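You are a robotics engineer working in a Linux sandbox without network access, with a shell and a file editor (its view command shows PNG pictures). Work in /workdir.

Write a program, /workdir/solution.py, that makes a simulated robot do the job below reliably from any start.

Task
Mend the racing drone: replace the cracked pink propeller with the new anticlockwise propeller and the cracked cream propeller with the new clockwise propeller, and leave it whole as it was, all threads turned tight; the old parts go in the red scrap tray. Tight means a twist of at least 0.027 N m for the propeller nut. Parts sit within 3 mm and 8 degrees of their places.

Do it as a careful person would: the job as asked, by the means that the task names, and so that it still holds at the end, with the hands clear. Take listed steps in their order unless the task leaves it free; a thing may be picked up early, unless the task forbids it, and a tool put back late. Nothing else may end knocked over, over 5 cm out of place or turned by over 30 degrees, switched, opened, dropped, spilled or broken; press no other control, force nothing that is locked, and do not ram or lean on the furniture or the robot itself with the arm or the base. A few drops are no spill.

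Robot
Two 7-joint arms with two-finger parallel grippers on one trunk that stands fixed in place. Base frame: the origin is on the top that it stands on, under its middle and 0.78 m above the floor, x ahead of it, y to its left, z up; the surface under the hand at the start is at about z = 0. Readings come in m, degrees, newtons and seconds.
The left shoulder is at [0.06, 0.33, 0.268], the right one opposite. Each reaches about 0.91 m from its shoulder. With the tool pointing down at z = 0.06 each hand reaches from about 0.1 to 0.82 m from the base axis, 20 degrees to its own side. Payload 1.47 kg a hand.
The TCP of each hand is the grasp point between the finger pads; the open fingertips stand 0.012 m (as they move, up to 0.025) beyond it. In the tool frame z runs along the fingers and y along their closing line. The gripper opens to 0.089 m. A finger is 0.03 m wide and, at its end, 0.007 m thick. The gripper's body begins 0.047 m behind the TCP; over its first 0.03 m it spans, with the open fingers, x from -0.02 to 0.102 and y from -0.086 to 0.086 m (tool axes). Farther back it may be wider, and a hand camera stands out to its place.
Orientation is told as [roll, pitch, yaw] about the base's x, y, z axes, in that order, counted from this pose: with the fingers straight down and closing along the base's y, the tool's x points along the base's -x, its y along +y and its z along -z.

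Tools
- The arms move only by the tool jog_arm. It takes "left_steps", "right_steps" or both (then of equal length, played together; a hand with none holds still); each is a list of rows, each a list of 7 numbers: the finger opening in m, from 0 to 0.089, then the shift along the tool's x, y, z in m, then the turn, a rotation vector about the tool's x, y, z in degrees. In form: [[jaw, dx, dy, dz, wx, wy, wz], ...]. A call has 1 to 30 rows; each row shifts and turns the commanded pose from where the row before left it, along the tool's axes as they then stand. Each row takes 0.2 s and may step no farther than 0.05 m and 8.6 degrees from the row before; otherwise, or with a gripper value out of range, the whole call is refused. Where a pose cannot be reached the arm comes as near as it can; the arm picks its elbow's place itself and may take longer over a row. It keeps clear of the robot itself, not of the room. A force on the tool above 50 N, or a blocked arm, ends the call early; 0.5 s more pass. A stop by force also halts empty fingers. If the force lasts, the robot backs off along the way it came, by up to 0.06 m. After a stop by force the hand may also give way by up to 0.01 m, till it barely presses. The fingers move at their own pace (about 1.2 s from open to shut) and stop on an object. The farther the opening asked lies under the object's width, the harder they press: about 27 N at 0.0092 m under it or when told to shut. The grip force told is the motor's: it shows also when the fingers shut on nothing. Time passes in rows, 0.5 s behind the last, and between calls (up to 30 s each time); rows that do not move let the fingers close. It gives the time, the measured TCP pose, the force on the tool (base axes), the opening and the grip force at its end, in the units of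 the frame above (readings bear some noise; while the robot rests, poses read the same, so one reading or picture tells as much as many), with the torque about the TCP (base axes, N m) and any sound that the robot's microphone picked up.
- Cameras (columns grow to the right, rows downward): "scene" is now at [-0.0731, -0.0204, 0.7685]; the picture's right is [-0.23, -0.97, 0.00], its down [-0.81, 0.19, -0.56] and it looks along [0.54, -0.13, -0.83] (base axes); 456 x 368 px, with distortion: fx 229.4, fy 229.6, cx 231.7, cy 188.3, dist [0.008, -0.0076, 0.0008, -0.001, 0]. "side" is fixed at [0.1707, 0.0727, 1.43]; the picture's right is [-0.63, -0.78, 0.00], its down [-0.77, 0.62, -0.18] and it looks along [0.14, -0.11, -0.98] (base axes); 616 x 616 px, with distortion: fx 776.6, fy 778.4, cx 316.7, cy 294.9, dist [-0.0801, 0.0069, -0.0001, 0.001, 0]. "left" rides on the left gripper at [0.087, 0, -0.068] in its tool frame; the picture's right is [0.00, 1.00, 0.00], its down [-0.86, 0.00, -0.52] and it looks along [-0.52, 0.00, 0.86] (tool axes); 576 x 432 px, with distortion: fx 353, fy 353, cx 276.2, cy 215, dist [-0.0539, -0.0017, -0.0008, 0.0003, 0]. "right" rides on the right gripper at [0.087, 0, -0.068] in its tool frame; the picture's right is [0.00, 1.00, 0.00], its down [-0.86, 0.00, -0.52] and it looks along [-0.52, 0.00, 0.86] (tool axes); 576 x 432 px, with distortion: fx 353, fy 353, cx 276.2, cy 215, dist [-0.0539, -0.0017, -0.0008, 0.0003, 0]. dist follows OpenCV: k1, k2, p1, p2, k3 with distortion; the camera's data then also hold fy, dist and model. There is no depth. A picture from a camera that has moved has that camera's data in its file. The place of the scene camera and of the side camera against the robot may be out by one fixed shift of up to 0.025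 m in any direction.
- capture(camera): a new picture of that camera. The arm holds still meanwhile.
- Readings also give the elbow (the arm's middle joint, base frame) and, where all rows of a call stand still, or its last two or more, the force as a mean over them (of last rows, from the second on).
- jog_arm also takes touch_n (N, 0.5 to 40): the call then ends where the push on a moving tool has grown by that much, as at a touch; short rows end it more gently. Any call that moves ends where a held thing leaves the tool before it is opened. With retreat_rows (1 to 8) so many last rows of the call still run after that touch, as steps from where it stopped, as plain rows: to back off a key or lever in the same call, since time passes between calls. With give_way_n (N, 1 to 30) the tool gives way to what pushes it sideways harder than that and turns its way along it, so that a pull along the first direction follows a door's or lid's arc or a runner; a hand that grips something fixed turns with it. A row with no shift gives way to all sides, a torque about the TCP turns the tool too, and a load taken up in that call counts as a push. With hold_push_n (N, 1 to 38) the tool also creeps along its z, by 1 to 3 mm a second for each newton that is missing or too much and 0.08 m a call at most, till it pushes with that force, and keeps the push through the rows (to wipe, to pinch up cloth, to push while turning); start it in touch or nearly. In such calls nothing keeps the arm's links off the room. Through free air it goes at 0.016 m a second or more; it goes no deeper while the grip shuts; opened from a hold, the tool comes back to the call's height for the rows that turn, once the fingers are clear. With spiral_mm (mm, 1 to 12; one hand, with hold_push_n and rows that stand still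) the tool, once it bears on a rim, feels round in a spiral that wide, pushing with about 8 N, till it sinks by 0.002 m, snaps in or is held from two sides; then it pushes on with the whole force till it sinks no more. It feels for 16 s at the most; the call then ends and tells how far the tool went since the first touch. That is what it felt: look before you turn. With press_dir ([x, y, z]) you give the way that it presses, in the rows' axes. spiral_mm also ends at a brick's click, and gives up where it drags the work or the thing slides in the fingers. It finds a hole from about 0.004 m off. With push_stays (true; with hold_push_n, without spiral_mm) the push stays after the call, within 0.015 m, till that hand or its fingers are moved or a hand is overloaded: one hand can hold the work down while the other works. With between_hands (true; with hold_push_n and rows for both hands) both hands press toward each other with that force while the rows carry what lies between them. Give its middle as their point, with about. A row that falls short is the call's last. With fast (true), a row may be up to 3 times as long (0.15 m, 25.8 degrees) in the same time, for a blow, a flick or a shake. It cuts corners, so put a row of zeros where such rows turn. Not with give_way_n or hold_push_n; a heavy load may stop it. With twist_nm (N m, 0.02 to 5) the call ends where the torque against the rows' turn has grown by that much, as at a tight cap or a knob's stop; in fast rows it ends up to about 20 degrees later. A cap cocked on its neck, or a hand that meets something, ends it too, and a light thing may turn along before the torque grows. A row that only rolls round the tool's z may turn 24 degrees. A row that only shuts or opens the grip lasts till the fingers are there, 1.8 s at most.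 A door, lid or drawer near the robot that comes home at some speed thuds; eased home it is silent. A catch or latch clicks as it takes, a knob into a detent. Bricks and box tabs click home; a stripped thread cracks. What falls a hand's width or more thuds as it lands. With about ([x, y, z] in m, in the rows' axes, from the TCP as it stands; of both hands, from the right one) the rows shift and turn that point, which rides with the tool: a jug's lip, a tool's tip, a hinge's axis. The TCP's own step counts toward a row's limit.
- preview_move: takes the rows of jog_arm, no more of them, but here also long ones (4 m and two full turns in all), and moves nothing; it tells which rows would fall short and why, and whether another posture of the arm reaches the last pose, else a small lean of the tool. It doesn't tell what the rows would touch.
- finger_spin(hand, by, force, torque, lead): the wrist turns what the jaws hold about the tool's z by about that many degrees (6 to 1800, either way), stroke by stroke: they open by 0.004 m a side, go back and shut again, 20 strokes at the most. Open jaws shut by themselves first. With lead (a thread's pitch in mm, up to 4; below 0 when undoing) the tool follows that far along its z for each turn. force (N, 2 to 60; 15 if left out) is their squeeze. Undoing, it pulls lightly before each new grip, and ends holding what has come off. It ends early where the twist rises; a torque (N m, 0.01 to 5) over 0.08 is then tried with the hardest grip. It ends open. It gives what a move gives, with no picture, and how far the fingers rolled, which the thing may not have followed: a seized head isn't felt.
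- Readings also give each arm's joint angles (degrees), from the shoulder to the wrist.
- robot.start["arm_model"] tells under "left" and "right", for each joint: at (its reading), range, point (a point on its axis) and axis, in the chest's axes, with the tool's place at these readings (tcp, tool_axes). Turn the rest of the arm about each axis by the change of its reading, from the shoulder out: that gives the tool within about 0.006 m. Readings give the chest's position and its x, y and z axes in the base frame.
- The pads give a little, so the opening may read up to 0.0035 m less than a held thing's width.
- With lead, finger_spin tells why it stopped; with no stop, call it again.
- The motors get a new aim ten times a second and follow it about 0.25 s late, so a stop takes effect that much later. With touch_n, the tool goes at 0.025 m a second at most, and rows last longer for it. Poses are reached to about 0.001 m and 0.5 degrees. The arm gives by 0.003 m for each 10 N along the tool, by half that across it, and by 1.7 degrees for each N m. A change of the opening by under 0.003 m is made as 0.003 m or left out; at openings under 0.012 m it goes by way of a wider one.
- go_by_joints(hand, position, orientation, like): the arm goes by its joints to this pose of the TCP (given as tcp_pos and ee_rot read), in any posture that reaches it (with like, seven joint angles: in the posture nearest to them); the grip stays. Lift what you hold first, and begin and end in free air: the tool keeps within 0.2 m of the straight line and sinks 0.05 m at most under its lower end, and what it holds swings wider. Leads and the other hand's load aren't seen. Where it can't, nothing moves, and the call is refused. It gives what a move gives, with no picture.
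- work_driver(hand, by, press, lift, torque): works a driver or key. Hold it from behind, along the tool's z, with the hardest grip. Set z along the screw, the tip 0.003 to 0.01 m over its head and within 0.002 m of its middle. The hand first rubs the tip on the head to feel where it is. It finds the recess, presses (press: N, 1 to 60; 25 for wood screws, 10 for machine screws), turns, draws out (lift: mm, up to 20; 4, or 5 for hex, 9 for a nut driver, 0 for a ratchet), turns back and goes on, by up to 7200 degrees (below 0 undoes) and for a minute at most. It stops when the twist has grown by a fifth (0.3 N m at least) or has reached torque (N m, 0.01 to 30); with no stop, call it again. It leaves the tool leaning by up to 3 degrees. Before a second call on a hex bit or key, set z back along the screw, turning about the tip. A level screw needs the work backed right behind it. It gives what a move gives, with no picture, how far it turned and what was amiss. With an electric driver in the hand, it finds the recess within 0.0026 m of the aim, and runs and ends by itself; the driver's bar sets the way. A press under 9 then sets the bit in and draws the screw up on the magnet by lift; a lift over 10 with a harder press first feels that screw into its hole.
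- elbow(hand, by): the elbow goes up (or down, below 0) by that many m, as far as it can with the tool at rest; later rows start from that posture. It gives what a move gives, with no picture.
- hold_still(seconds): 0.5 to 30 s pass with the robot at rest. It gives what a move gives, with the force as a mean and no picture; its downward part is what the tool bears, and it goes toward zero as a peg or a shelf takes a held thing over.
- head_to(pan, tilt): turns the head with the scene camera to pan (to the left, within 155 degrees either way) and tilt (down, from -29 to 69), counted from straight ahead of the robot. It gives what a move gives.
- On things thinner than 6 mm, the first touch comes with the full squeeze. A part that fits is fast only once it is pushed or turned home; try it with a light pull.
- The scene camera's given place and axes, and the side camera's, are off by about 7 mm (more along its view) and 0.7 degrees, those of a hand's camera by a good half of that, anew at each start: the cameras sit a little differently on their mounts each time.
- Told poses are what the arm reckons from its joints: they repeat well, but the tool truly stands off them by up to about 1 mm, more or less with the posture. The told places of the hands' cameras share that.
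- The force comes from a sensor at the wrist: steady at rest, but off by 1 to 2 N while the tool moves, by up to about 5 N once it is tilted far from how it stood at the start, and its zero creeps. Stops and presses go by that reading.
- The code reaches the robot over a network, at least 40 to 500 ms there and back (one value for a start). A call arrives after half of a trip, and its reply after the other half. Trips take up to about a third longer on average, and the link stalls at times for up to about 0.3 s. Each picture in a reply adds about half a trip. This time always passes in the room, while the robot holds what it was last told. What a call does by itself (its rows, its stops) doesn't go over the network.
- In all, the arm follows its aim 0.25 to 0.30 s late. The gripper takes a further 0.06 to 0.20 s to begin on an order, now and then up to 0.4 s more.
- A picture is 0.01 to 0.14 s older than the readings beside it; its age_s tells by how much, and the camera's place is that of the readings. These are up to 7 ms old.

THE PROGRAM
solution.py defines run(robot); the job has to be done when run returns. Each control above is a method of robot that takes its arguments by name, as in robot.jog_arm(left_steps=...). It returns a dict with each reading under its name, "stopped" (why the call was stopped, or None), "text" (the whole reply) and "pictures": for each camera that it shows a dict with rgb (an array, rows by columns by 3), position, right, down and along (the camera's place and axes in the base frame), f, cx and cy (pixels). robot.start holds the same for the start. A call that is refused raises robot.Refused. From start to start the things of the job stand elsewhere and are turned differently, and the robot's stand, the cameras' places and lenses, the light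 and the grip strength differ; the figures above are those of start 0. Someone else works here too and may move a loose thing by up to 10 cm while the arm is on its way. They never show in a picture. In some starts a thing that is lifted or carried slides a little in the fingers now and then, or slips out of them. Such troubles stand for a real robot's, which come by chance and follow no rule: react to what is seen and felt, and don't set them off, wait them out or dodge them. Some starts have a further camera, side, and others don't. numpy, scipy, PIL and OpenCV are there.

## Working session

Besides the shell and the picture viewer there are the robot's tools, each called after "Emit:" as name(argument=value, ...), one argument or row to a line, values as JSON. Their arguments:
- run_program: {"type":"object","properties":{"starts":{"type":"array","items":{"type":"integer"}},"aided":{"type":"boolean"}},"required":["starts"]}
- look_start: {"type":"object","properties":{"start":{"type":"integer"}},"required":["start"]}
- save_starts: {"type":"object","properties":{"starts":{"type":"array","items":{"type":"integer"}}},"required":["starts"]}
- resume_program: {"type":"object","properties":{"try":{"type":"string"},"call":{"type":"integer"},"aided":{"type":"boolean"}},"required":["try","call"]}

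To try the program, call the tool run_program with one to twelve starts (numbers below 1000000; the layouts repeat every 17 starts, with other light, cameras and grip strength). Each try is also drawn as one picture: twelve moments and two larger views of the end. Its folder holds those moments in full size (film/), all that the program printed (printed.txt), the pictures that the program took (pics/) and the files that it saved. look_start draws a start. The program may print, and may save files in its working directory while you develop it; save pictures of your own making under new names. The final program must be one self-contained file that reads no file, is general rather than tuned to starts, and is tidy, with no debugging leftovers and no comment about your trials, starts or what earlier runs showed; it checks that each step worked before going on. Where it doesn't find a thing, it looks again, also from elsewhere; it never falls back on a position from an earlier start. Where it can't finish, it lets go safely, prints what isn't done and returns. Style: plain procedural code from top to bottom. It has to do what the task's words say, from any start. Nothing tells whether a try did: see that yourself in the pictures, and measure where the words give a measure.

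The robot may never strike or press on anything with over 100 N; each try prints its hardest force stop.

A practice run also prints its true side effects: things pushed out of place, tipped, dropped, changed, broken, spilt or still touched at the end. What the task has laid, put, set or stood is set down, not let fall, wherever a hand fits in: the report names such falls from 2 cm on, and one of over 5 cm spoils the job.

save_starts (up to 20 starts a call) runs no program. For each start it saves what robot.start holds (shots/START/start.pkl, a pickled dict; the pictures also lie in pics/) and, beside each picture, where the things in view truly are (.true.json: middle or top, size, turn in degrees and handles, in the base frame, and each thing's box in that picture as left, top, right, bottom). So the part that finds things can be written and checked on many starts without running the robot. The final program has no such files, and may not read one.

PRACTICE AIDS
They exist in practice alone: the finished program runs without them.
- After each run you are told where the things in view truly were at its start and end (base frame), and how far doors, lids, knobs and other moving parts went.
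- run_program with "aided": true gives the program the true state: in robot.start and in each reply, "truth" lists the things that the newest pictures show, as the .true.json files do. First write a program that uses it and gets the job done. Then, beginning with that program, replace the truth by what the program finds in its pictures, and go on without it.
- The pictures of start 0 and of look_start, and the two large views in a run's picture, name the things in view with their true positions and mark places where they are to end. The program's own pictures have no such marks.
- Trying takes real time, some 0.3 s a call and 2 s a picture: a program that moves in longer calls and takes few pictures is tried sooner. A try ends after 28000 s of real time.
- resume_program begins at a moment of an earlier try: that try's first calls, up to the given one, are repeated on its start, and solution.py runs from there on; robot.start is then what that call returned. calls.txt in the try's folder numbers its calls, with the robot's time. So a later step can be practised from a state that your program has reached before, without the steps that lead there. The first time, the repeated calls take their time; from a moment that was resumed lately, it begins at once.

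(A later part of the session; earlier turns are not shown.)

```bash
cd /workdir; python3 -c "
import pickle,json,glob
for s in range(17):
    d=pickle.load(open(f'shots/{s}/start.pkl','rb'))
    print('=====',s,list(d['pictures']), d['left_tcp_pos'],d['left_ee_rot'],d['right_tcp_pos'],d['right_ee_rot'],d['chest position'],d['head pan, tilt'], d['arm_model']['left']['point'][0], d['pictures']['scene']['position'])
    seen={}
    for f in glob.glob(f'shots/{s}/pics/*.true.json'):
        for t in json.load(open(f))['things']:
            k=(t['name'],tuple(t.get('centre',t.get('top'))))
            seen[k]=t
    for k in sorted(seen):
        t=seen[k]
        print('   ',k,t.get('size'),t.get('yaw'),t.get('foot_top_z'))
"

```

```text
===== 0 ['scene', 'right', 'left', 'side'] [0.4621, 0.0167, 0.3694] [0.1, 0.1, -0.1] [0.4022, -0.4732, 0.3086] [0.0, 0.1, 0.0] [0.0002, -0.0001, 0.2681] [-13.2, 56.2] [0.06, 0.33, 0.0] [-0.0731 -0.0204  0.7685]
    ('anticlockwise propeller', (0.332, -0.046, 0.035)) [0.104, 0.113, 0.008] -90.0 [0.031, 0.039]
    ('anticlockwise propeller', (0.52, 0.27, 0.024)) [0.108, 0.107, 0.008] -70.0 [0.02, 0.028]
    ('clockwise propeller', (0.461, -0.05, 0.035)) [0.114, 0.106, 0.008] -90.0 [0.031, 0.039]
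    ('clockwise propeller', (0.561, 0.146, 0.024)) [0.108, 0.11, 0.008] -70.0 [0.02, 0.028]
    ('coiled cable', (0.688, -0.394, 0.467)) [0.112, 0.069, 0.014] -4.0 [0.46, 0.474]
    ('cracked cream propeller', (0.346, -0.228, 0.035)) [0.108, 0.11, 0.008] -90.0 [0.031, 0.039]
    ('cracked pink propeller', (0.483, -0.238, 0.035)) [0.108, 0.107, 0.008] -90.0 [0.031, 0.039]
    ('drinking glass', (0.605, -0.438, 0.052)) [0.078, 0.076, 0.103] -90.0 [0.0, 0.103]
    ('propeller nut', (0.336, -0.058, 0.041)) [0.009, 0.008, 0.007] -90.0 [0.037, 0.045]
    ('propeller nut', (0.339, -0.237, 0.041)) [0.009, 0.008, 0.007] -90.0 [0.037, 0.045]
    ('propeller nut', (0.472, -0.056, 0.041)) [0.009, 0.008, 0.007] -90.0 [0.037, 0.045]
    ('propeller nut', (0.473, -0.234, 0.041)) [0.009, 0.008, 0.007] -90.0 [0.037, 0.045]
    ('red scrap tray', (0.295, -0.505, 0.004)) [0.15, 0.15] -90.0 None
    ('red scrap tray', (0.295, -0.505, 0.013)) [0.16, 0.16, 0.025] -90.0 [0.0, 0.025]
    ('soldering iron', (0.663, -0.542, 0.113)) [0.017, 0.017, 0.188] -91.0 [0.05, 0.177]
    ('soldering iron cord', (0.485, -0.627, 0.037)) None None None
===== 1 ['scene', 'right', 'left', 'side'] [0.4622, -0.0233, 0.3114] [0.0, 0.0, 0.0] [0.4305, -0.445, 0.3558] [0.0, -0.1, 0.0] [-0.0, -0.0002, 0.2679] [-19.5, 55.4] [0.06, 0.33, 0.0] [-0.0747 -0.0301  0.7697]
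    ('anticlockwise propeller', (0.332, -0.146, 0.035)) [0.104, 0.113, 0.008] -90.0 [0.031, 0.039]
    ('anticlockwise propeller', (0.552, 0.17, 0.024)) [0.108, 0.107, 0.008] -73.0 [0.02, 0.028]
    ('battery connector', (0.415, -0.21, 0.055)) None None None
    ('clockwise propeller', (0.461, -0.15, 0.035)) [0.114, 0.106, 0.008] -90.0 [0.031, 0.039]
    ('clockwise propeller', (0.588, 0.044, 0.024)) [0.108, 0.11, 0.008] -73.0 [0.02, 0.028]
    ('coiled cable', (0.688, -0.494, 0.467)) [0.112, 0.069, 0.014] -4.0 [0.46, 0.474]
    ('cracked cream propeller', (0.346, -0.328, 0.035)) [0.108, 0.11, 0.008] -90.0 [0.031, 0.039]
    ('cracked pink propeller', (0.483, -0.338, 0.035)) [0.108, 0.107, 0.008] -90.0 [0.031, 0.039]
    ('first screw box lid', (0.555, -0.088, 0.01)) None None None
    ('propeller nut', (0.336, -0.158, 0.041)) [0.009, 0.008, 0.007] -90.0 [0.037, 0.045]
    ('propeller nut', (0.339, -0.337, 0.041)) [0.009, 0.008, 0.007] -90.0 [0.037, 0.045]
    ('propeller nut', (0.472, -0.156, 0.041)) [0.009, 0.008, 0.007] -90.0 [0.037, 0.045]
    ('propeller nut', (0.473, -0.334, 0.041)) [0.009, 0.008, 0.007] -90.0 [0.037, 0.045]
    ('rear right motor', (0.472, -0.156, 0.022)) None None None
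    ('red scrap tray', (0.295, -0.605, 0.004)) [0.15, 0.15] -90.0 None
    ('second screw box lid', (0.555, -0.128, 0.01)) None None None
===== 2 ['scene', 'right', 'left', 'side'] [0.4626, -0.0177, 0.3113] [0.0, 0.0, 0.0] [0.2208, -0.6964, 0.2808] [0.1, 0.0, 0.1] [0.0001, -0.0, 0.268] [-11.2, 56.0] [0.06, 0.33, 0.0] [-0.0722 -0.0174  0.7688]
    ('anticlockwise propeller', (0.332, -0.046, 0.035)) [0.104, 0.113, 0.008] -90.0 [0.031, 0.039]
    ('anticlockwise propeller', (0.51, 0.273, 0.024)) [0.108, 0.107, 0.008] -68.0 [0.02, 0.028]
    ('battery connector', (0.415, -0.11, 0.055)) None None None
    ('clockwise propeller', (0.461, -0.05, 0.035)) [0.114, 0.106, 0.008] -90.0 [0.031, 0.039]
    ('clockwise propeller', (0.556, 0.151, 0.024)) [0.108, 0.11, 0.008] -68.0 [0.02, 0.028]
    ('cracked cream propeller', (0.346, -0.228, 0.035)) [0.108, 0.11, 0.008] -90.0 [0.031, 0.039]
    ('cracked pink propeller', (0.483, -0.238, 0.035)) [0.108, 0.107, 0.008] -90.0 [0.031, 0.039]
    ('first screw box lid', (0.555, 0.012, 0.01)) None None None
    ('propeller nut', (0.336, -0.058, 0.041)) [0.009, 0.008, 0.007] -90.0 [0.037, 0.045]
    ('propeller nut', (0.339, -0.237, 0.041)) [0.009, 0.008, 0.007] -90.0 [0.037, 0.045]
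    ('propeller nut', (0.472, -0.056, 0.041)) [0.009, 0.008, 0.007] -90.0 [0.037, 0.045]
    ('propeller nut', (0.473, -0.234, 0.041)) [0.009, 0.008, 0.007] -90.0 [0.037, 0.045]
    ('propeller tray', (0.277, -0.7, 0.009)) [0.15, 0.136, 0.018] -90.0 [0.0, 0.018]
    ('rear right motor', (0.472, -0.056, 0.022)) None None None
    ('red scrap tray', (0.295, -0.505, 0.004)) [0.15, 0.15] -90.0 None
    ('second screw box lid', (0.555, -0.028, 0.01)) None None None
===== 3 ['scene', 'right', 'left', 'side'] [0.3855, -0.0687, 0.3488] [0.0, 0.0, 0.0] [0.444, -0.4605, 0.3359] [0.0, -0.1, 0.1] [-0.0001, -0.0002, 0.268] [-20.4, 58.3] [0.06, 0.33, 0.0] [-0.0794 -0.03    0.7654]
    ('anticlockwise propeller', (0.282, -0.096, 0.035)) [0.104, 0.113, 0.008] -90.0 [0.031, 0.039]
    ('anticlockwise propeller', (0.504, 0.221, 0.024)) [0.108, 0.107, 0.008] -103.0 [0.02, 0.028]
    ('battery connector', (0.365, -0.16, 0.055)) None None None
    ('clockwise propeller', (0.411, -0.1, 0.035)) [0.114, 0.106, 0.008] -90.0 [0.031, 0.039]
    ('clockwise propeller', (0.471, 0.095, 0.024)) [0.108, 0.11, 0.008] -103.0 [0.02, 0.028]
    ('coiled cable', (0.638, -0.444, 0.467)) [0.112, 0.069, 0.014] -4.0 [0.46, 0.474]
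    ('cracked cream propeller', (0.296, -0.278, 0.035)) [0.108, 0.11, 0.008] -90.0 [0.031, 0.039]
    ('cracked pink propeller', (0.433, -0.288, 0.035)) [0.108, 0.107, 0.008] -90.0 [0.031, 0.039]
    ('drinking glass', (0.555, -0.488, 0.052)) [0.078, 0.076, 0.103] -90.0 [0.0, 0.103]
    ('masking tape', (0.678, -0.609, 0.473)) [0.112, 0.112, 0.025] -106.0 [0.46, 0.485]
    ('propeller nut', (0.286, -0.108, 0.041)) [0.009, 0.008, 0.007] -90.0 [0.037, 0.045]
    ('propeller nut', (0.289, -0.287, 0.041)) [0.009, 0.008, 0.007] -90.0 [0.037, 0.045]
    ('propeller nut', (0.422, -0.106, 0.041)) [0.009, 0.008, 0.007] -90.0 [0.037, 0.045]
    ('propeller nut', (0.423, -0.284, 0.041)) [0.009, 0.008, 0.007] -90.0 [0.037, 0.045]
    ('red scrap tray', (0.245, -0.555, 0.004)) [0.15, 0.15] -90.0 None
    ('soldering iron', (0.613, -0.592, 0.113)) [0.017, 0.017, 0.188] -91.0 [0.05, 0.177]
===== 4 ['scene', 'right', 'left', 'side'] [0.3914, -0.018, 0.3196] [0.0, 0.0, 0.0] [0.411, -0.411, 0.2919] [0.0, 0.0, 0.0] [-0.0001, 0.0, 0.268] [-15.7, 59.4] [0.06, 0.33, 0.0] [-0.0789 -0.0228  0.7638]
    ('anticlockwise propeller', (0.282, -0.046, 0.035)) [0.104, 0.113, 0.008] -90.0 [0.031, 0.039]
    ('anticlockwise propeller', (0.429, 0.264, 0.024)) [0.108, 0.107, 0.008] -87.0 [0.02, 0.028]
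    ('battery connector', (0.365, -0.11, 0.055)) None None None
    ('clockwise propeller', (0.411, -0.05, 0.035)) [0.114, 0.106, 0.008] -90.0 [0.031, 0.039]
    ('clockwise propeller', (0.433, 0.133, 0.024)) [0.108, 0.11, 0.008] -87.0 [0.02, 0.028]
    ('coiled cable', (0.638, -0.394, 0.467)) [0.112, 0.069, 0.014] -4.0 [0.46, 0.474]
    ('cracked cream propeller', (0.296, -0.228, 0.035)) [0.108, 0.11, 0.008] -90.0 [0.031, 0.039]
    ('cracked pink propeller', (0.433, -0.238, 0.035)) [0.108, 0.107, 0.008] -90.0 [0.031, 0.039]
    ('drinking glass', (0.555, -0.438, 0.052)) [0.078, 0.076, 0.103] -90.0 [0.0, 0.103]
    ('propeller nut', (0.286, -0.058, 0.041)) [0.009, 0.008, 0.007] -90.0 [0.037, 0.045]
    ('propeller nut', (0.289, -0.237, 0.041)) [0.009, 0.008, 0.007] -90.0 [0.037, 0.045]
    ('propeller nut', (0.422, -0.056, 0.041)) [0.009, 0.008, 0.007] -90.0 [0.037, 0.045]
    ('propeller nut', (0.423, -0.234, 0.041)) [0.009, 0.008, 0.007] -90.0 [0.037, 0.045]
    ('rear right motor', (0.422, -0.056, 0.022)) None None None
    ('red scrap tray', (0.245, -0.505, 0.004)) [0.15, 0.15] -90.0 None
    ('soldering iron', (0.613, -0.542, 0.113)) [0.017, 0.017, 0.188] -91.0 [0.05, 0.177]
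===== 5 ['scene', 'right', 'left', 'side'] [0.4628, 0.0024, 0.3671] [0.0, 0.0, 0.0] [0.3597, -0.394, 0.3173] [0.0, 0.1, 0.2] [-0.0002, -0.0, 0.2679] [-10.8, 56.5] [0.06, 0.33, 0.0] [-0.0727 -0.0167  0.7681]
    ('anticlockwise propeller', (0.332, -0.046, 0.035)) [0.104, 0.113, 0.008] -90.0 [0.031, 0.039]
    ('anticlockwise propeller', (0.514, 0.279, 0.024)) [0.108, 0.107, 0.008] -64.0 [0.02, 0.028]
    ('battery connector', (0.415, -0.11, 0.055)) None None None
    ('clockwise propeller', (0.461, -0.05, 0.035)) [0.114, 0.106, 0.008] -90.0 [0.031, 0.039]
    ('clockwise propeller', (0.569, 0.16, 0.024)) [0.108, 0.11, 0.008] -64.0 [0.02, 0.028]
    ('coiled cable', (0.688, -0.394, 0.467)) [0.112, 0.069, 0.014] -4.0 [0.46, 0.474]
    ('cracked cream propeller', (0.346, -0.228, 0.035)) [0.108, 0.11, 0.008] -90.0 [0.031, 0.039]
    ('cracked pink propeller', (0.483, -0.238, 0.035)) [0.108, 0.107, 0.008] -90.0 [0.031, 0.039]
    ('front left motor', (0.339, -0.237, 0.022)) None None None
    ('propeller nut', (0.339, -0.237, 0.041)) [0.009, 0.008, 0.007] -90.0 [0.037, 0.045]
    ('propeller nut', (0.472, -0.056, 0.041)) [0.009, 0.008, 0.007] -90.0 [0.037, 0.045]
    ('propeller nut', (0.473, -0.234, 0.041)) [0.009, 0.008, 0.007] -90.0 [0.037, 0.045]
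    ('rear left motor', (0.473, -0.234, 0.022)) None None None
    ('rear right motor', (0.472, -0.056, 0.022)) None None None
    ('red scrap tray', (0.295, -0.505, 0.004)) [0.15, 0.15] -90.0 None
    ('red scrap tray', (0.295, -0.505, 0.013)) [0.16, 0.16, 0.025] -90.0 [0.0, 0.025]
===== 6 ['scene', 'right', 'left', 'side'] [0.4629, -0.0126, 0.3526] [0.0, 0.0, 0.0] [0.3385, -0.4598, 0.3759] [0.0, 0.0, 0.0] [0.0001, 0.0001, 0.268] [-20.3, 55.0] [0.06, 0.33, 0.0] [-0.0745 -0.0317  0.7705]
    ('anticlockwise propeller', (0.332, -0.146, 0.035)) [0.104, 0.113, 0.008] -90.0 [0.031, 0.039]
    ('anticlockwise propeller', (0.5, 0.169, 0.024)) [0.108, 0.107, 0.008] -90.0 [0.02, 0.028]
    ('battery connector', (0.415, -0.21, 0.055)) None None None
    ('clockwise propeller', (0.461, -0.15, 0.035)) [0.114, 0.106, 0.008] -90.0 [0.031, 0.039]
    ('clockwise propeller', (0.498, 0.038, 0.024)) [0.108, 0.11, 0.008] -90.0 [0.02, 0.028]
    ('coiled cable', (0.688, -0.494, 0.467)) [0.112, 0.069, 0.014] -4.0 [0.46, 0.474]
    ('cracked cream propeller', (0.346, -0.328, 0.035)) [0.108, 0.11, 0.008] -90.0 [0.031, 0.039]
    ('cracked pink propeller', (0.483, -0.338, 0.035)) [0.108, 0.107, 0.008] -90.0 [0.031, 0.039]
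    ('first screw box lid', (0.555, -0.088, 0.01)) None None None
    ('propeller nut', (0.336, -0.158, 0.041)) [0.009, 0.008, 0.007] -90.0 [0.037, 0.045]
    ('propeller nut', (0.339, -0.337, 0.041)) [0.009, 0.008, 0.007] -90.0 [0.037, 0.045]
    ('propeller nut', (0.472, -0.156, 0.041)) [0.009, 0.008, 0.007] -90.0 [0.037, 0.045]
    ('propeller nut', (0.473, -0.334, 0.041)) [0.009, 0.008, 0.007] -90.0 [0.037, 0.045]
    ('propeller stand', (0.477, 0.101, 0.015)) [0.19, 0.058, 0.029] -90.0 [0.0, 0.029]
    ('rear right motor', (0.472, -0.156, 0.022)) None None None
    ('red scrap tray', (0.295, -0.605, 0.004)) [0.15, 0.15] -90.0 None
===== 7 ['scene', 'right', 'left', 'side'] [0.3176, -0.042, 0.3762] [0.0, 0.0, 0.0] [0.3959, -0.4139, 0.3292] [-0.1, 0.0, 0.1] [-0.0001, -0.0001, 0.268] [-18.9, 55.8] [0.06, 0.33, 0.0] [-0.075  -0.0291  0.7692]
    ('anticlockwise propeller', (0.332, -0.096, 0.035)) [0.104, 0.113, 0.008] -90.0 [0.031, 0.039]
    ('anticlockwise propeller', (0.527, 0.221, 0.024)) [0.108, 0.107, 0.008] -100.0 [0.02, 0.028]
    ('battery connector', (0.415, -0.16, 0.055)) None None None
    ('clockwise propeller', (0.461, -0.1, 0.035)) [0.114, 0.106, 0.008] -90.0 [0.031, 0.039]
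    ('clockwise propeller', (0.502, 0.093, 0.024)) [0.108, 0.11, 0.008] -100.0 [0.02, 0.028]
    ('coiled cable', (0.688, -0.444, 0.467)) [0.112, 0.069, 0.014] -4.0 [0.46, 0.474]
    ('cracked cream propeller', (0.346, -0.278, 0.035)) [0.108, 0.11, 0.008] -90.0 [0.031, 0.039]
    ('cracked pink propeller', (0.483, -0.288, 0.035)) [0.108, 0.107, 0.008] -90.0 [0.031, 0.039]
    ('drinking glass', (0.606, -0.488, 0.052)) [0.078, 0.076, 0.103] -90.0 [0.0, 0.103]
    ('front left motor', (0.339, -0.287, 0.022)) None None None
    ('propeller nut', (0.336, -0.108, 0.041)) [0.009, 0.008, 0.007] -90.0 [0.037, 0.045]
    ('propeller nut', (0.339, -0.287, 0.041)) [0.009, 0.008, 0.007] -90.0 [0.037, 0.045]
    ('propeller nut', (0.472, -0.106, 0.041)) [0.009, 0.008, 0.007] -90.0 [0.037, 0.045]
    ('propeller nut', (0.473, -0.284, 0.041)) [0.009, 0.008, 0.007] -90.0 [0.037, 0.045]
    ('rear left motor', (0.473, -0.284, 0.022)) None None None
    ('red scrap tray', (0.295, -0.555, 0.004)) [0.15, 0.15] -90.0 None
===== 8 ['scene', 'right', 'left', 'side'] [0.3913, 0.0185, 0.361] [0.0, 0.0, 0.0] [0.4195, -0.3293, 0.293] [-0.1, 0.0, 0.1] [-0.0, -0.0001, 0.268] [-7.6, 59.7] [0.06, 0.33, 0.0] [-0.077  -0.011   0.7633]
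    ('anticlockwise propeller', (0.282, 0.004, 0.035)) [0.104, 0.113, 0.008] -90.0 [0.031, 0.039]
    ('anticlockwise propeller', (0.485, 0.321, 0.024)) [0.108, 0.107, 0.008] -102.0 [0.02, 0.028]
    ('clockwise propeller', (0.411, 0.0, 0.035)) [0.114, 0.106, 0.008] -90.0 [0.031, 0.039]
    ('clockwise propeller', (0.455, 0.194, 0.024)) [0.108, 0.11, 0.008] -102.0 [0.02, 0.028]
    ('coiled cable', (0.638, -0.344, 0.467)) [0.112, 0.069, 0.014] -4.0 [0.46, 0.474]
    ('cracked cream propeller', (0.296, -0.178, 0.035)) [0.108, 0.11, 0.008] -90.0 [0.031, 0.039]
    ('cracked pink propeller', (0.433, -0.188, 0.035)) [0.108, 0.107, 0.008] -90.0 [0.031, 0.039]
    ('drinking glass', (0.555, -0.388, 0.052)) [0.078, 0.076, 0.103] -90.0 [0.0, 0.103]
    ('hex driver', (0.672, -0.261, 0.094)) [0.016, 0.016, 0.176] -100.0 [0.007, 0.181]
    ('propeller nut', (0.286, -0.008, 0.041)) [0.009, 0.008, 0.007] -90.0 [0.037, 0.045]
    ('propeller nut', (0.289, -0.187, 0.041)) [0.009, 0.008, 0.007] -90.0 [0.037, 0.045]
    ('propeller nut', (0.422, -0.006, 0.041)) [0.009, 0.008, 0.007] -90.0 [0.037, 0.045]
    ('propeller nut', (0.423, -0.184, 0.041)) [0.009, 0.008, 0.007] -90.0 [0.037, 0.045]
    ('rear left motor', (0.423, -0.184, 0.022)) None None None
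    ('red scrap tray', (0.245, -0.455, 0.004)) [0.15, 0.15] -90.0 None
    ('soldering iron', (0.613, -0.492, 0.113)) [0.017, 0.017, 0.188] -91.0 [0.05, 0.177]
===== 9 ['scene', 'right', 'left', 'side'] [0.3875, -0.0554, 0.3179] [0.0, 0.0, -0.1] [0.3887, -0.53, 0.3709] [-0.1, -0.1, -0.1] [0.0002, 0.0002, 0.2681] [-18.9, 56.0] [0.06, 0.33, 0.0] [-0.0752 -0.029   0.769 ]
    ('anticlockwise propeller', (0.332, -0.096, 0.035)) [0.104, 0.113, 0.008] -90.0 [0.031, 0.039]
    ('anticlockwise propeller', (0.553, 0.236, 0.024)) [0.108, 0.107, 0.008] -87.0 [0.02, 0.028]
    ('battery connector', (0.415, -0.16, 0.055)) None None None
    ('clockwise propeller', (0.461, -0.1, 0.035)) [0.114, 0.106, 0.008] -90.0 [0.031, 0.039]
    ('clockwise propeller', (0.557, 0.105, 0.024)) [0.108, 0.11, 0.008] -87.0 [0.02, 0.028]
    ('coiled cable', (0.688, -0.444, 0.467)) [0.112, 0.069, 0.014] -4.0 [0.46, 0.474]
    ('cracked cream propeller', (0.346, -0.278, 0.035)) [0.108, 0.11, 0.008] -90.0 [0.031, 0.039]
    ('cracked pink propeller', (0.483, -0.288, 0.035)) [0.108, 0.107, 0.008] -90.0 [0.031, 0.039]
    ('front right motor', (0.336, -0.108, 0.022)) None None None
    ('propeller nut', (0.336, -0.108, 0.041)) [0.009, 0.008, 0.007] -90.0 [0.037, 0.045]
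    ('propeller nut', (0.339, -0.287, 0.041)) [0.009, 0.008, 0.007] -90.0 [0.037, 0.045]
    ('propeller nut', (0.472, -0.106, 0.041)) [0.009, 0.008, 0.007] -90.0 [0.037, 0.045]
    ('propeller nut', (0.473, -0.284, 0.041)) [0.009, 0.008, 0.007] -90.0 [0.037, 0.045]
    ('racing drone', (0.403, -0.197, 0.047)) [0.225, 0.18, 0.088] -90.0 [0.003, 0.091]
    ('rear right motor', (0.472, -0.106, 0.022)) None None None
    ('red scrap tray', (0.295, -0.555, 0.004)) [0.15, 0.15] -90.0 None
===== 10 ['scene', 'right', 'left', 'side'] [0.3186, -0.0332, 0.3767] [0.0, 0.0, 0.0] [0.4419, -0.464, 0.2773] [0.1, 0.0, -0.1] [0.0001, -0.0, 0.268] [-14.4, 56.4] [0.06, 0.33, 0.0] [-0.0738 -0.0222  0.7682]
    ('anticlockwise propeller', (0.332, -0.046, 0.035)) [0.104, 0.113, 0.008] -90.0 [0.031, 0.039]
    ('anticlockwise propeller', (0.508, 0.272, 0.024)) [0.108, 0.107, 0.008] -59.0 [0.02, 0.028]
    ('clockwise propeller', (0.461, -0.05, 0.035)) [0.114, 0.106, 0.008] -90.0 [0.031, 0.039]
    ('clockwise propeller', (0.574, 0.158, 0.024)) [0.108, 0.11, 0.008] -59.0 [0.02, 0.028]
    ('coiled cable', (0.688, -0.394, 0.467)) [0.112, 0.069, 0.014] -4.0 [0.46, 0.474]
    ('cracked cream propeller', (0.346, -0.228, 0.035)) [0.108, 0.11, 0.008] -90.0 [0.031, 0.039]
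    ('cracked pink propeller', (0.483, -0.238, 0.035)) [0.108, 0.107, 0.008] -90.0 [0.031, 0.039]
    ('drinking glass', (0.606, -0.438, 0.052)) [0.078, 0.076, 0.103] -90.0 [0.0, 0.103]
    ('propeller nut', (0.336, -0.058, 0.041)) [0.009, 0.008, 0.007] -90.0 [0.037, 0.045]
    ('propeller nut', (0.339, -0.237, 0.041)) [0.009, 0.008, 0.007] -90.0 [0.037, 0.045]
    ('propeller nut', (0.472, -0.056, 0.041)) [0.009, 0.008, 0.007] -90.0 [0.037, 0.045]
    ('propeller nut', (0.473, -0.234, 0.041)) [0.009, 0.008, 0.007] -90.0 [0.037, 0.045]
    ('red scrap tray', (0.295, -0.505, 0.004)) [0.15, 0.15] -90.0 None
    ('soldering iron', (0.663, -0.542, 0.113)) [0.017, 0.017, 0.188] -91.0 [0.05, 0.177]
    ('soldering iron cord', (0.485, -0.627, 0.037)) None None None
    ('tip sponge', (0.618, -0.549, 0.041)) [0.053, 0.036, 0.013] -90.0 [0.034, 0.047]
===== 11 ['scene', 'right', 'left', 'side'] [0.4888, -0.0341, 0.3208] [0.0, 0.0, 0.0] [0.3812, -0.4972, 0.3054] [0.0, 0.0, -0.1] [-0.0001, -0.0001, 0.2681] [-18.8, 56.1] [0.06, 0.33, 0.0] [-0.0753 -0.0289  0.7687]
    ('anticlockwise propeller', (0.332, -0.096, 0.035)) [0.104, 0.113, 0.008] -90.0 [0.031, 0.039]
    ('anticlockwise propeller', (0.506, 0.226, 0.024)) [0.108, 0.107, 0.008] -85.0 [0.02, 0.028]
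    ('battery connector', (0.415, -0.16, 0.055)) None None None
    ('clockwise propeller', (0.461, -0.1, 0.035)) [0.114, 0.106, 0.008] -90.0 [0.031, 0.039]
    ('clockwise propeller', (0.514, 0.095, 0.024)) [0.108, 0.11, 0.008] -85.0 [0.02, 0.028]
    ('cracked cream propeller', (0.346, -0.278, 0.035)) [0.108, 0.11, 0.008] -90.0 [0.031, 0.039]
    ('cracked pink propeller', (0.483, -0.288, 0.035)) [0.108, 0.107, 0.008] -90.0 [0.031, 0.039]
    ('first screw box lid', (0.555, -0.038, 0.01)) None None None
    ('propeller nut', (0.339, -0.287, 0.041)) [0.009, 0.008, 0.007] -90.0 [0.037, 0.045]
    ('propeller nut', (0.472, -0.106, 0.041)) [0.009, 0.008, 0.007] -90.0 [0.037, 0.045]
    ('propeller nut', (0.473, -0.284, 0.041)) [0.009, 0.008, 0.007] -90.0 [0.037, 0.045]
    ('rear right motor', (0.472, -0.106, 0.022)) None None None
    ('red scrap tray', (0.295, -0.555, 0.004)) [0.15, 0.15] -90.0 None
    ('red scrap tray', (0.295, -0.555, 0.013)) [0.16, 0.16, 0.025] -90.0 [0.0, 0.025]
    ('second screw box lid', (0.555, -0.078, 0.01)) None None None
    ('third screw box lid', (0.555, -0.119, 0.01)) None None None
===== 12 ['scene', 'right', 'left', 'side'] [0.4628, -0.0163, 0.3477] [0.1, 0.0, 0.1] [0.3598, -0.5187, 0.314] [0.0, 0.0, 0.1] [0.0, 0.0001, 0.2678] [-24.5, 55.9] [0.06, 0.33, 0.0] [-0.0782 -0.0372  0.7691]
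    ('anticlockwise propeller', (0.332, -0.146, 0.035)) [0.104, 0.113, 0.008] -90.0 [0.031, 0.039]
    ('anticlockwise propeller', (0.554, 0.169, 0.024)) [0.108, 0.107, 0.008] -102.0 [0.02, 0.028]
    ('battery connector', (0.415, -0.21, 0.055)) None None None
    ('clockwise propeller', (0.461, -0.15, 0.035)) [0.114, 0.106, 0.008] -90.0 [0.031, 0.039]
    ('clockwise propeller', (0.523, 0.042, 0.024)) [0.108, 0.11, 0.008] -102.0 [0.02, 0.028]
    ('coiled cable', (0.688, -0.494, 0.467)) [0.112, 0.069, 0.014] -4.0 [0.46, 0.474]
    ('cracked cream propeller', (0.346, -0.328, 0.035)) [0.108, 0.11, 0.008] -90.0 [0.031, 0.039]
    ('cracked pink propeller', (0.483, -0.338, 0.035)) [0.108, 0.107, 0.008] -90.0 [0.031, 0.039]
    ('front left motor', (0.339, -0.337, 0.022)) None None None
    ('propeller nut', (0.336, -0.158, 0.041)) [0.009, 0.008, 0.007] -90.0 [0.037, 0.045]
    ('propeller nut', (0.339, -0.337, 0.041)) [0.009, 0.008, 0.007] -90.0 [0.037, 0.045]
    ('propeller nut', (0.472, -0.156, 0.041)) [0.009, 0.008, 0.007] -90.0 [0.037, 0.045]
    ('propeller nut', (0.473, -0.334, 0.041)) [0.009, 0.008, 0.007] -90.0 [0.037, 0.045]
    ('rear right motor', (0.472, -0.156, 0.022)) None None None
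    ('red scrap tray', (0.295, -0.605, 0.004)) [0.15, 0.15] -90.0 None
    ('red scrap tray', (0.295, -0.605, 0.013)) [0.16, 0.16, 0.025] -90.0 [0.0, 0.025]
===== 13 ['scene', 'right', 'left', 'side'] [0.4625, 0.0056, 0.2685] [0.0, 0.0, 0.0] [0.4722, -0.4446, 0.2823] [0.0, 0.0, 0.0] [0.0, 0.0, 0.268] [-15.1, 56.7] [0.06, 0.33, 0.0] [-0.0746 -0.0229  0.7677]
    ('anticlockwise propeller', (0.332, -0.046, 0.035)) [0.104, 0.113, 0.008] -90.0 [0.031, 0.039]
    ('anticlockwise propeller', (0.486, 0.276, 0.024)) [0.108, 0.107, 0.008] -81.0 [0.02, 0.028]
    ('battery connector', (0.415, -0.11, 0.055)) None None None
    ('clockwise propeller', (0.461, -0.05, 0.035)) [0.114, 0.106, 0.008] -90.0 [0.031, 0.039]
    ('clockwise propeller', (0.505, 0.147, 0.024)) [0.108, 0.11, 0.008] -81.0 [0.02, 0.028]
    ('cracked cream propeller', (0.346, -0.228, 0.035)) [0.108, 0.11, 0.008] -90.0 [0.031, 0.039]
    ('cracked pink propeller', (0.483, -0.238, 0.035)) [0.108, 0.107, 0.008] -90.0 [0.031, 0.039]
    ('drinking glass', (0.605, -0.438, 0.052)) [0.078, 0.076, 0.103] -90.0 [0.0, 0.103]
    ('first screw box lid', (0.555, 0.012, 0.01)) None None None
    ('propeller nut', (0.336, -0.058, 0.041)) [0.009, 0.008, 0.007] -90.0 [0.037, 0.045]
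    ('propeller nut', (0.339, -0.237, 0.041)) [0.009, 0.008, 0.007] -90.0 [0.037, 0.045]
    ('propeller nut', (0.472, -0.056, 0.041)) [0.009, 0.008, 0.007] -90.0 [0.037, 0.045]
    ('propeller nut', (0.473, -0.234, 0.041)) [0.009, 0.008, 0.007] -90.0 [0.037, 0.045]
    ('rear right motor', (0.472, -0.056, 0.022)) None None None
    ('red scrap tray', (0.295, -0.505, 0.004)) [0.15, 0.15] -90.0 None
    ('soldering iron', (0.663, -0.542, 0.113)) [0.017, 0.017, 0.188] -91.0 [0.05, 0.177]
===== 14 ['scene', 'right', 'left', 'side'] [0.3892, -0.039, 0.2954] [0.1, -0.1, -0.2] [0.3491, -0.4658, 0.2775] [0.1, 0.1, 0.0] [-0.0003, 0.0, 0.2681] [-21.1, 57.4] [0.06, 0.33, 0.0] [-0.0784 -0.0315  0.7667]
    ('anticlockwise propeller', (0.282, -0.146, 0.035)) [0.104, 0.113, 0.008] -90.0 [0.031, 0.039]
    ('anticlockwise propeller', (0.479, 0.174, 0.024)) [0.108, 0.107, 0.008] -63.0 [0.02, 0.028]
    ('battery connector', (0.365, -0.21, 0.055)) None None None
    ('clockwise propeller', (0.411, -0.15, 0.035)) [0.114, 0.106, 0.008] -90.0 [0.031, 0.039]
    ('clockwise propeller', (0.537, 0.056, 0.024)) [0.108, 0.11, 0.008] -63.0 [0.02, 0.028]
    ('cracked cream propeller', (0.296, -0.328, 0.035)) [0.108, 0.11, 0.008] -90.0 [0.031, 0.039]
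    ('cracked pink propeller', (0.433, -0.338, 0.035)) [0.108, 0.107, 0.008] -90.0 [0.031, 0.039]
    ('first screw box lid', (0.505, -0.088, 0.01)) None None None
    ('front left motor', (0.289, -0.337, 0.022)) None None None
    ('propeller nut', (0.286, -0.158, 0.041)) [0.009, 0.008, 0.007] -90.0 [0.037, 0.045]
    ('propeller nut', (0.289, -0.337, 0.041)) [0.009, 0.008, 0.007] -90.0 [0.037, 0.045]
    ('propeller nut', (0.422, -0.156, 0.041)) [0.009, 0.008, 0.007] -90.0 [0.037, 0.045]
    ('propeller nut', (0.423, -0.334, 0.041)) [0.009, 0.008, 0.007] -90.0 [0.037, 0.045]
    ('rear left motor', (0.423, -0.334, 0.022)) None None None
    ('rear right motor', (0.422, -0.156, 0.022)) None None None
    ('red scrap tray', (0.245, -0.605, 0.004)) [0.15, 0.15] -90.0 None
===== 15 ['scene', 'right', 'left', 'side'] [0.3186, -0.0323, 0.3701] [0.0, 0.0, 0.0] [0.4121, -0.4906, 0.2908] [0.0, 0.0, 0.3] [-0.0001, 0.0001, 0.268] [-17.2, 56.0] [0.06, 0.33, 0.0] [-0.0745 -0.0265  0.7688]
    ('anticlockwise propeller', (0.332, -0.096, 0.035)) [0.104, 0.113, 0.008] -90.0 [0.031, 0.039]
    ('anticlockwise propeller', (0.548, 0.231, 0.024)) [0.108, 0.107, 0.008] -90.0 [0.02, 0.028]
    ('clockwise propeller', (0.461, -0.1, 0.035)) [0.114, 0.106, 0.008] -90.0 [0.031, 0.039]
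    ('clockwise propeller', (0.545, 0.1, 0.024)) [0.108, 0.11, 0.008] -90.0 [0.02, 0.028]
    ('coiled cable', (0.688, -0.444, 0.467)) [0.112, 0.069, 0.014] -4.0 [0.46, 0.474]
    ('cracked cream propeller', (0.346, -0.278, 0.035)) [0.108, 0.11, 0.008] -90.0 [0.031, 0.039]
    ('cracked pink propeller', (0.483, -0.288, 0.035)) [0.108, 0.107, 0.008] -90.0 [0.031, 0.039]
    ('drinking glass', (0.606, -0.488, 0.052)) [0.078, 0.076, 0.103] -90.0 [0.0, 0.103]
    ('propeller nut', (0.336, -0.108, 0.041)) [0.009, 0.008, 0.007] -90.0 [0.037, 0.045]
    ('propeller nut', (0.339, -0.287, 0.041)) [0.009, 0.008, 0.007] -90.0 [0.037, 0.045]
    ('propeller nut', (0.472, -0.106, 0.041)) [0.009, 0.008, 0.007] -90.0 [0.037, 0.045]
    ('propeller nut', (0.473, -0.284, 0.041)) [0.009, 0.008, 0.007] -90.0 [0.037, 0.045]
    ('red scrap tray', (0.295, -0.555, 0.004)) [0.15, 0.15] -90.0 None
    ('red scrap tray', (0.295, -0.555, 0.013)) [0.16, 0.16, 0.025] -90.0 [0.0, 0.025]
    ('soldering iron', (0.663, -0.592, 0.113)) [0.017, 0.017, 0.188] -91.0 [0.05, 0.177]
    ('soldering iron cord', (0.485, -0.677, 0.037)) None None None
===== 16 ['scene', 'right', 'left', 'side'] [0.3898, -0.0406, 0.3241] [0.0, 0.0, 0.1] [0.4203, -0.4538, 0.3719] [0.0, 0.0, 0.0] [-0.0001, 0.0001, 0.2679] [-25.4, 56.8] [0.06, 0.33, 0.0] [-0.0802 -0.0378  0.7676]
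    ('anticlockwise propeller', (0.282, -0.196, 0.035)) [0.104, 0.113, 0.008] -90.0 [0.031, 0.039]
    ('anticlockwise propeller', (0.451, 0.123, 0.024)) [0.108, 0.107, 0.008] -70.0 [0.02, 0.028]
    ('clockwise propeller', (0.411, -0.2, 0.035)) [0.114, 0.106, 0.008] -90.0 [0.031, 0.039]
    ('clockwise propeller', (0.491, -0.001, 0.024)) [0.108, 0.11, 0.008] -70.0 [0.02, 0.028]
    ('coiled cable', (0.638, -0.544, 0.467)) [0.112, 0.069, 0.014] -4.0 [0.46, 0.474]
    ('cracked cream propeller', (0.296, -0.378, 0.035)) [0.108, 0.11, 0.008] -90.0 [0.031, 0.039]
    ('cracked pink propeller', (0.433, -0.388, 0.035)) [0.108, 0.107, 0.008] -90.0 [0.031, 0.039]
    ('propeller nut', (0.286, -0.208, 0.041)) [0.009, 0.008, 0.007] -90.0 [0.037, 0.045]
    ('propeller nut', (0.289, -0.387, 0.041)) [0.009, 0.008, 0.007] -90.0 [0.037, 0.045]
    ('propeller nut', (0.422, -0.206, 0.041)) [0.009, 0.008, 0.007] -90.0 [0.037, 0.045]
    ('propeller nut', (0.423, -0.384, 0.041)) [0.009, 0.008, 0.007] -90.0 [0.037, 0.045]
    ('propeller stand', (0.451, 0.052, 0.015)) [0.19, 0.058, 0.029] -70.0 [0.0, 0.029]
    ('rear right motor', (0.422, -0.206, 0.022)) None None None
    ('red scrap tray', (0.245, -0.655, 0.004)) [0.15, 0.15] -90.0 None
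    ('spare nut', (0.313, 0.062, 0.006)) [0.009, 0.008, 0.007] -67.0 [0.002, 0.009]
    ('spare nut', (0.334, 0.077, 0.006)) [0.009, 0.008, 0.007] -43.0 [0.002, 0.009]
```

```bash
cd /workdir; mkdir -p view; python3 -c "
import cv2,numpy as np
for cam in ['scene','side']:
  ims=[]
  for s in range(17):
    im=cv2.imread(f'shots/{s}/pics/000_{cam}.png')
    im=cv2.resize(im,(456,368) if cam=='scene' else (500,500))
    cv2.putText(im,str(s),(5,25),0,0.9,(0,255,255),2)
    ims.append(im)
  ims.append(ims[0]*0)
  for k in range(2):
    sub=ims[k*9:k*9+9]
    cv2.imwrite(f'view/{cam}{k}.png',np.vstack([np.hstack(sub[i*3:i*3+3]) for i in range(3)]))
"

```

```text
(no output)
```

View /workdir/view/scene0.png

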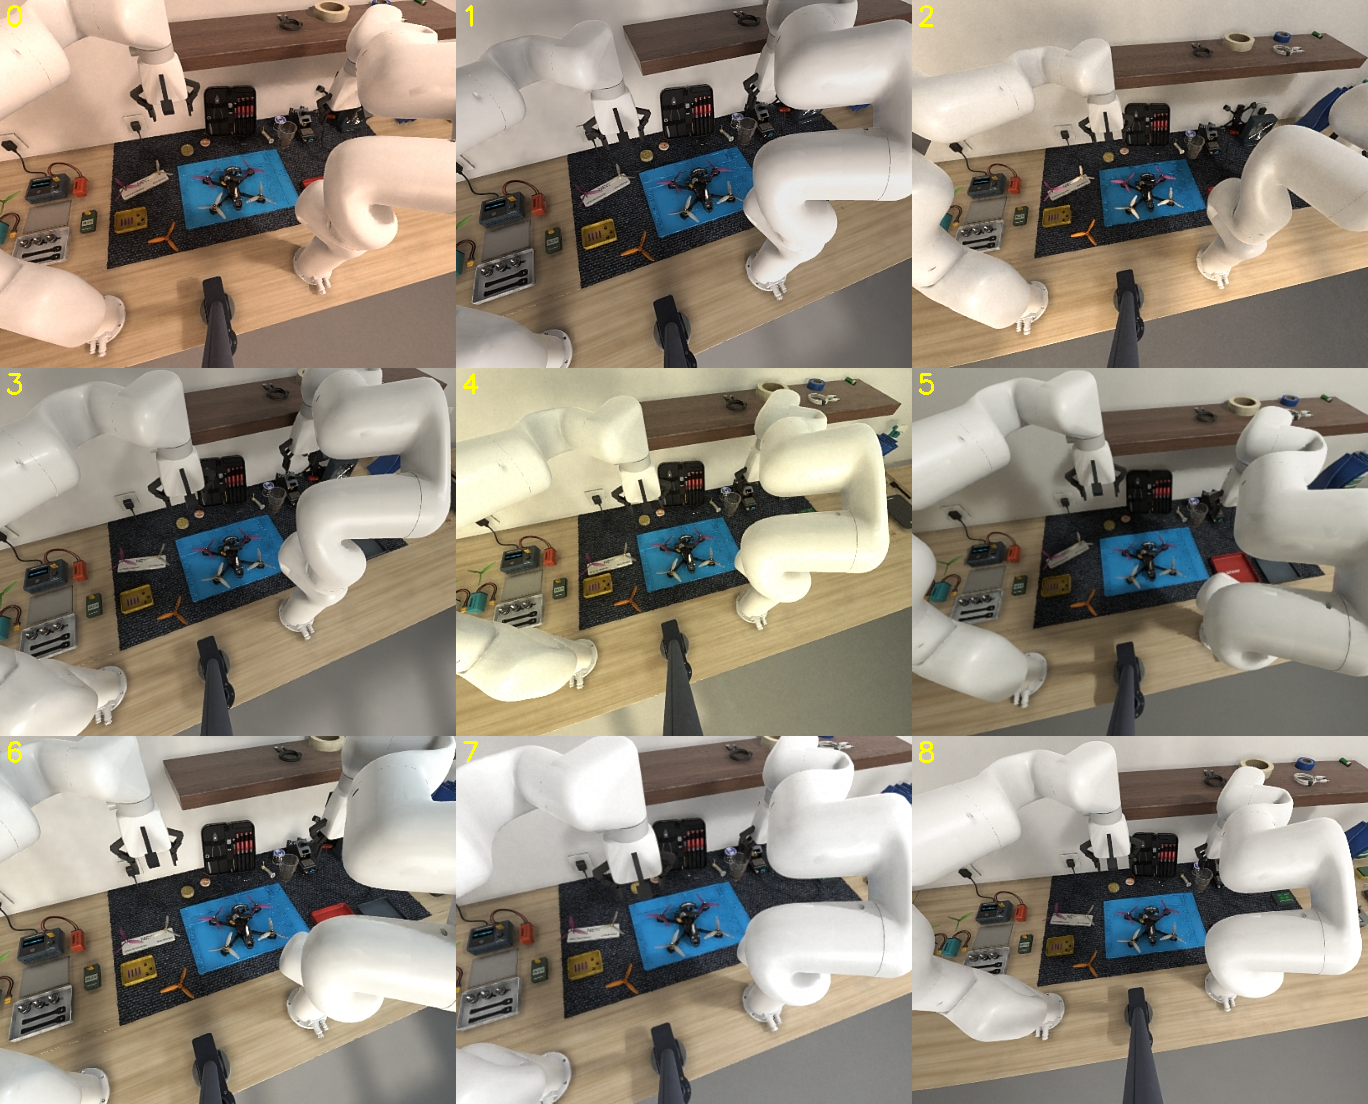

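View /workdir/view/side1.png

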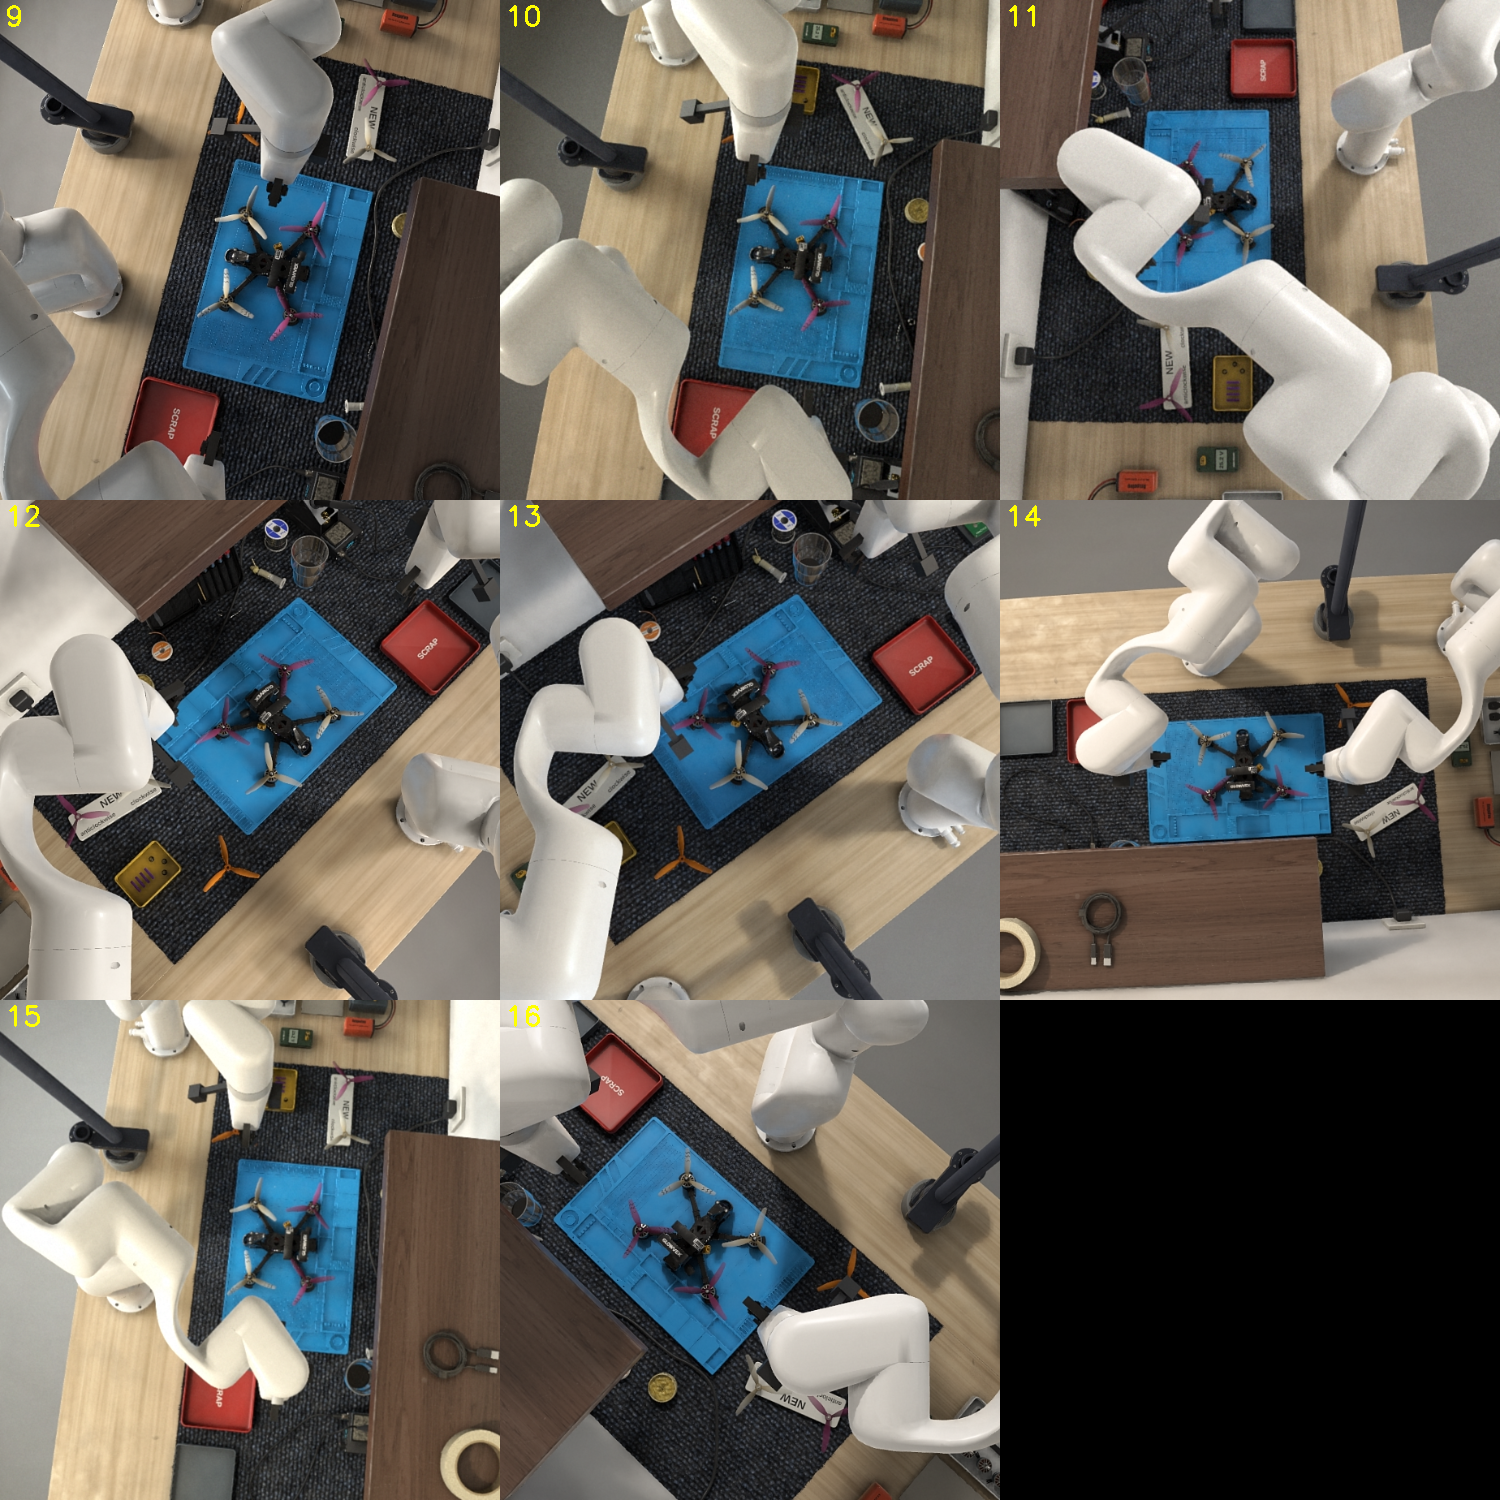

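```bash
mkdir -p /workdir/dev && cd /workdir && cat > dev/lib0.py <<'EOF'
import numpy as np, cv2, pickle, time
from scipy.spatial.transform import Rotation as Rot
R0 = np.diag([-1.0, 1.0, -1.0])
S = {}
def rotm(rpy): return Rot.from_euler('xyz', rpy, degrees=True).as_matrix() @ R0
def note(r, tag=''):
    S['last'] = r
    return r
def pose(h):
    r = S['last']
    return np.array(r[h+'_tcp_pos']), rotm(r[h+'_ee_rot'])
def show(h, tag=''):
    r = S['last']
    print(tag, 't', r['t'], h, r[h+'_tcp_pos'], r[h+'_ee_rot'], 'F', r[h+'_ft_force'], 'T', r[h+'_torque'], 'w', r[h+'_width'], 'g', r[h+'_grasp_force'], 'j', r[h+'_joint angles'], 'stop', r['stopped'])
def rows_to(h, p, rpy, jaw, step=0.04, ang=8.0):
    p0, Ra = pose(h)
    Rb = rotm(rpy)
    rv = Rot.from_matrix(Ra.T @ Rb).as_rotvec(degrees=True)
    d = np.array(p) - p0
    n = int(max(1, np.ceil(np.linalg.norm(d)/step), np.ceil(np.linalg.norm(rv)/ang)))
    rows = []
    R = Ra
    for i in range(n):
        rows.append([jaw, *(R.T @ d / n), *(rv/n)])
        R = R @ Rot.from_rotvec(rv/n, degrees=True).as_matrix()
    return [[float(x) for x in r] for r in rows]
def move(h, p, rpy, jaw=None, step=0.04, **kw):
    if jaw is None: jaw = S['jaw'][h]
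    S['jaw'][h] = jaw
    rows = rows_to(h, p, rpy, jaw, step)
    for i in range(0, len(rows), 30):
        r = note(S['robot'].jog_arm(**{h+'_steps': rows[i:i+30]}, **kw))
        if r['stopped']: break
    return r
def grip(h, jaw):
    S['jaw'][h] = jaw
    return note(S['robot'].jog_arm(**{h+'_steps': [[jaw,0,0,0,0,0,0]]}))
def snap(cam, name=None):
    r = S['robot'].capture(camera=cam)
    if 'left_tcp_pos' in r: note(r)
    pic = dict(r['pictures'][cam])
    if name:
        pic['reading'] = {k: v for k, v in S['last'].items() if k not in ('pictures',)}
        pickle.dump(pic, open(name+'.pkl', 'wb'))
    return pic
def init(robot):
    S['robot'] = robot; note(robot.start)
    S['jaw'] = {h: min(0.089, robot.start[h+'_width']) for h in ('left', 'right')}
EOF
cat > dev/e1.py <<'EOF'
def run(robot):
    init(robot)
    r = move('left', [0.45, 0.22, 0.25], [0,0,0]); show('left')
    print(r['text']); print(r.keys(), r['pictures'].keys())
    r = robot.capture(camera='scene'); print(r['text']); print(r.keys())
    move('right', [0.40, -0.234, 0.22], [0,0,0]); show('right'); snap('right', 'r0')
    move('right', [0.473, -0.234, 0.12], [0,0,0]); show('right'); snap('right', 'r1')
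    move('right', [0.473, -0.234, 0.085], [0,0,0], jaw=0.02); grip('right', 0.02); show('right'); snap('right', 'r2')
    grip('right', 0.0); show('right'); snap('right', 'r3')
    move('right', [0.473, -0.234, 0.12], [0,0,0], jaw=0.02)
    move('right', [0.339, -0.237, 0.12], [0,0,0]); show('right'); snap('right', 'r4')
    move('right', [0.339, -0.237, 0.085], [0,0,0]); show('right'); snap('right', 'r5')
    move('right', [0.339, -0.237, 0.2], [0,0,0]); 
    move('left', [0.51, 0.275, 0.12], [0,0,0]); show('left'); snap('left', 'l0')
    move('left', [0.51, 0.275, 0.065], [0,0,0], jaw=0.04); show('left'); snap('left', 'l1')
    move('left', [0.51, 0.275, 0.12], [0,0,0]); 
    move('left', [0.555, 0.153, 0.12], [0,0,0]); show('left'); snap('left', 'l2')
    move('left', [0.555, 0.153, 0.065], [0,0,0]); show('left'); snap('left', 'l3')
    move('left', [0.555, 0.153, 0.12], [0,0,0]); 
EOF
cat dev/lib0.py dev/e1.py > solution.py
```

```text
(no output)
```

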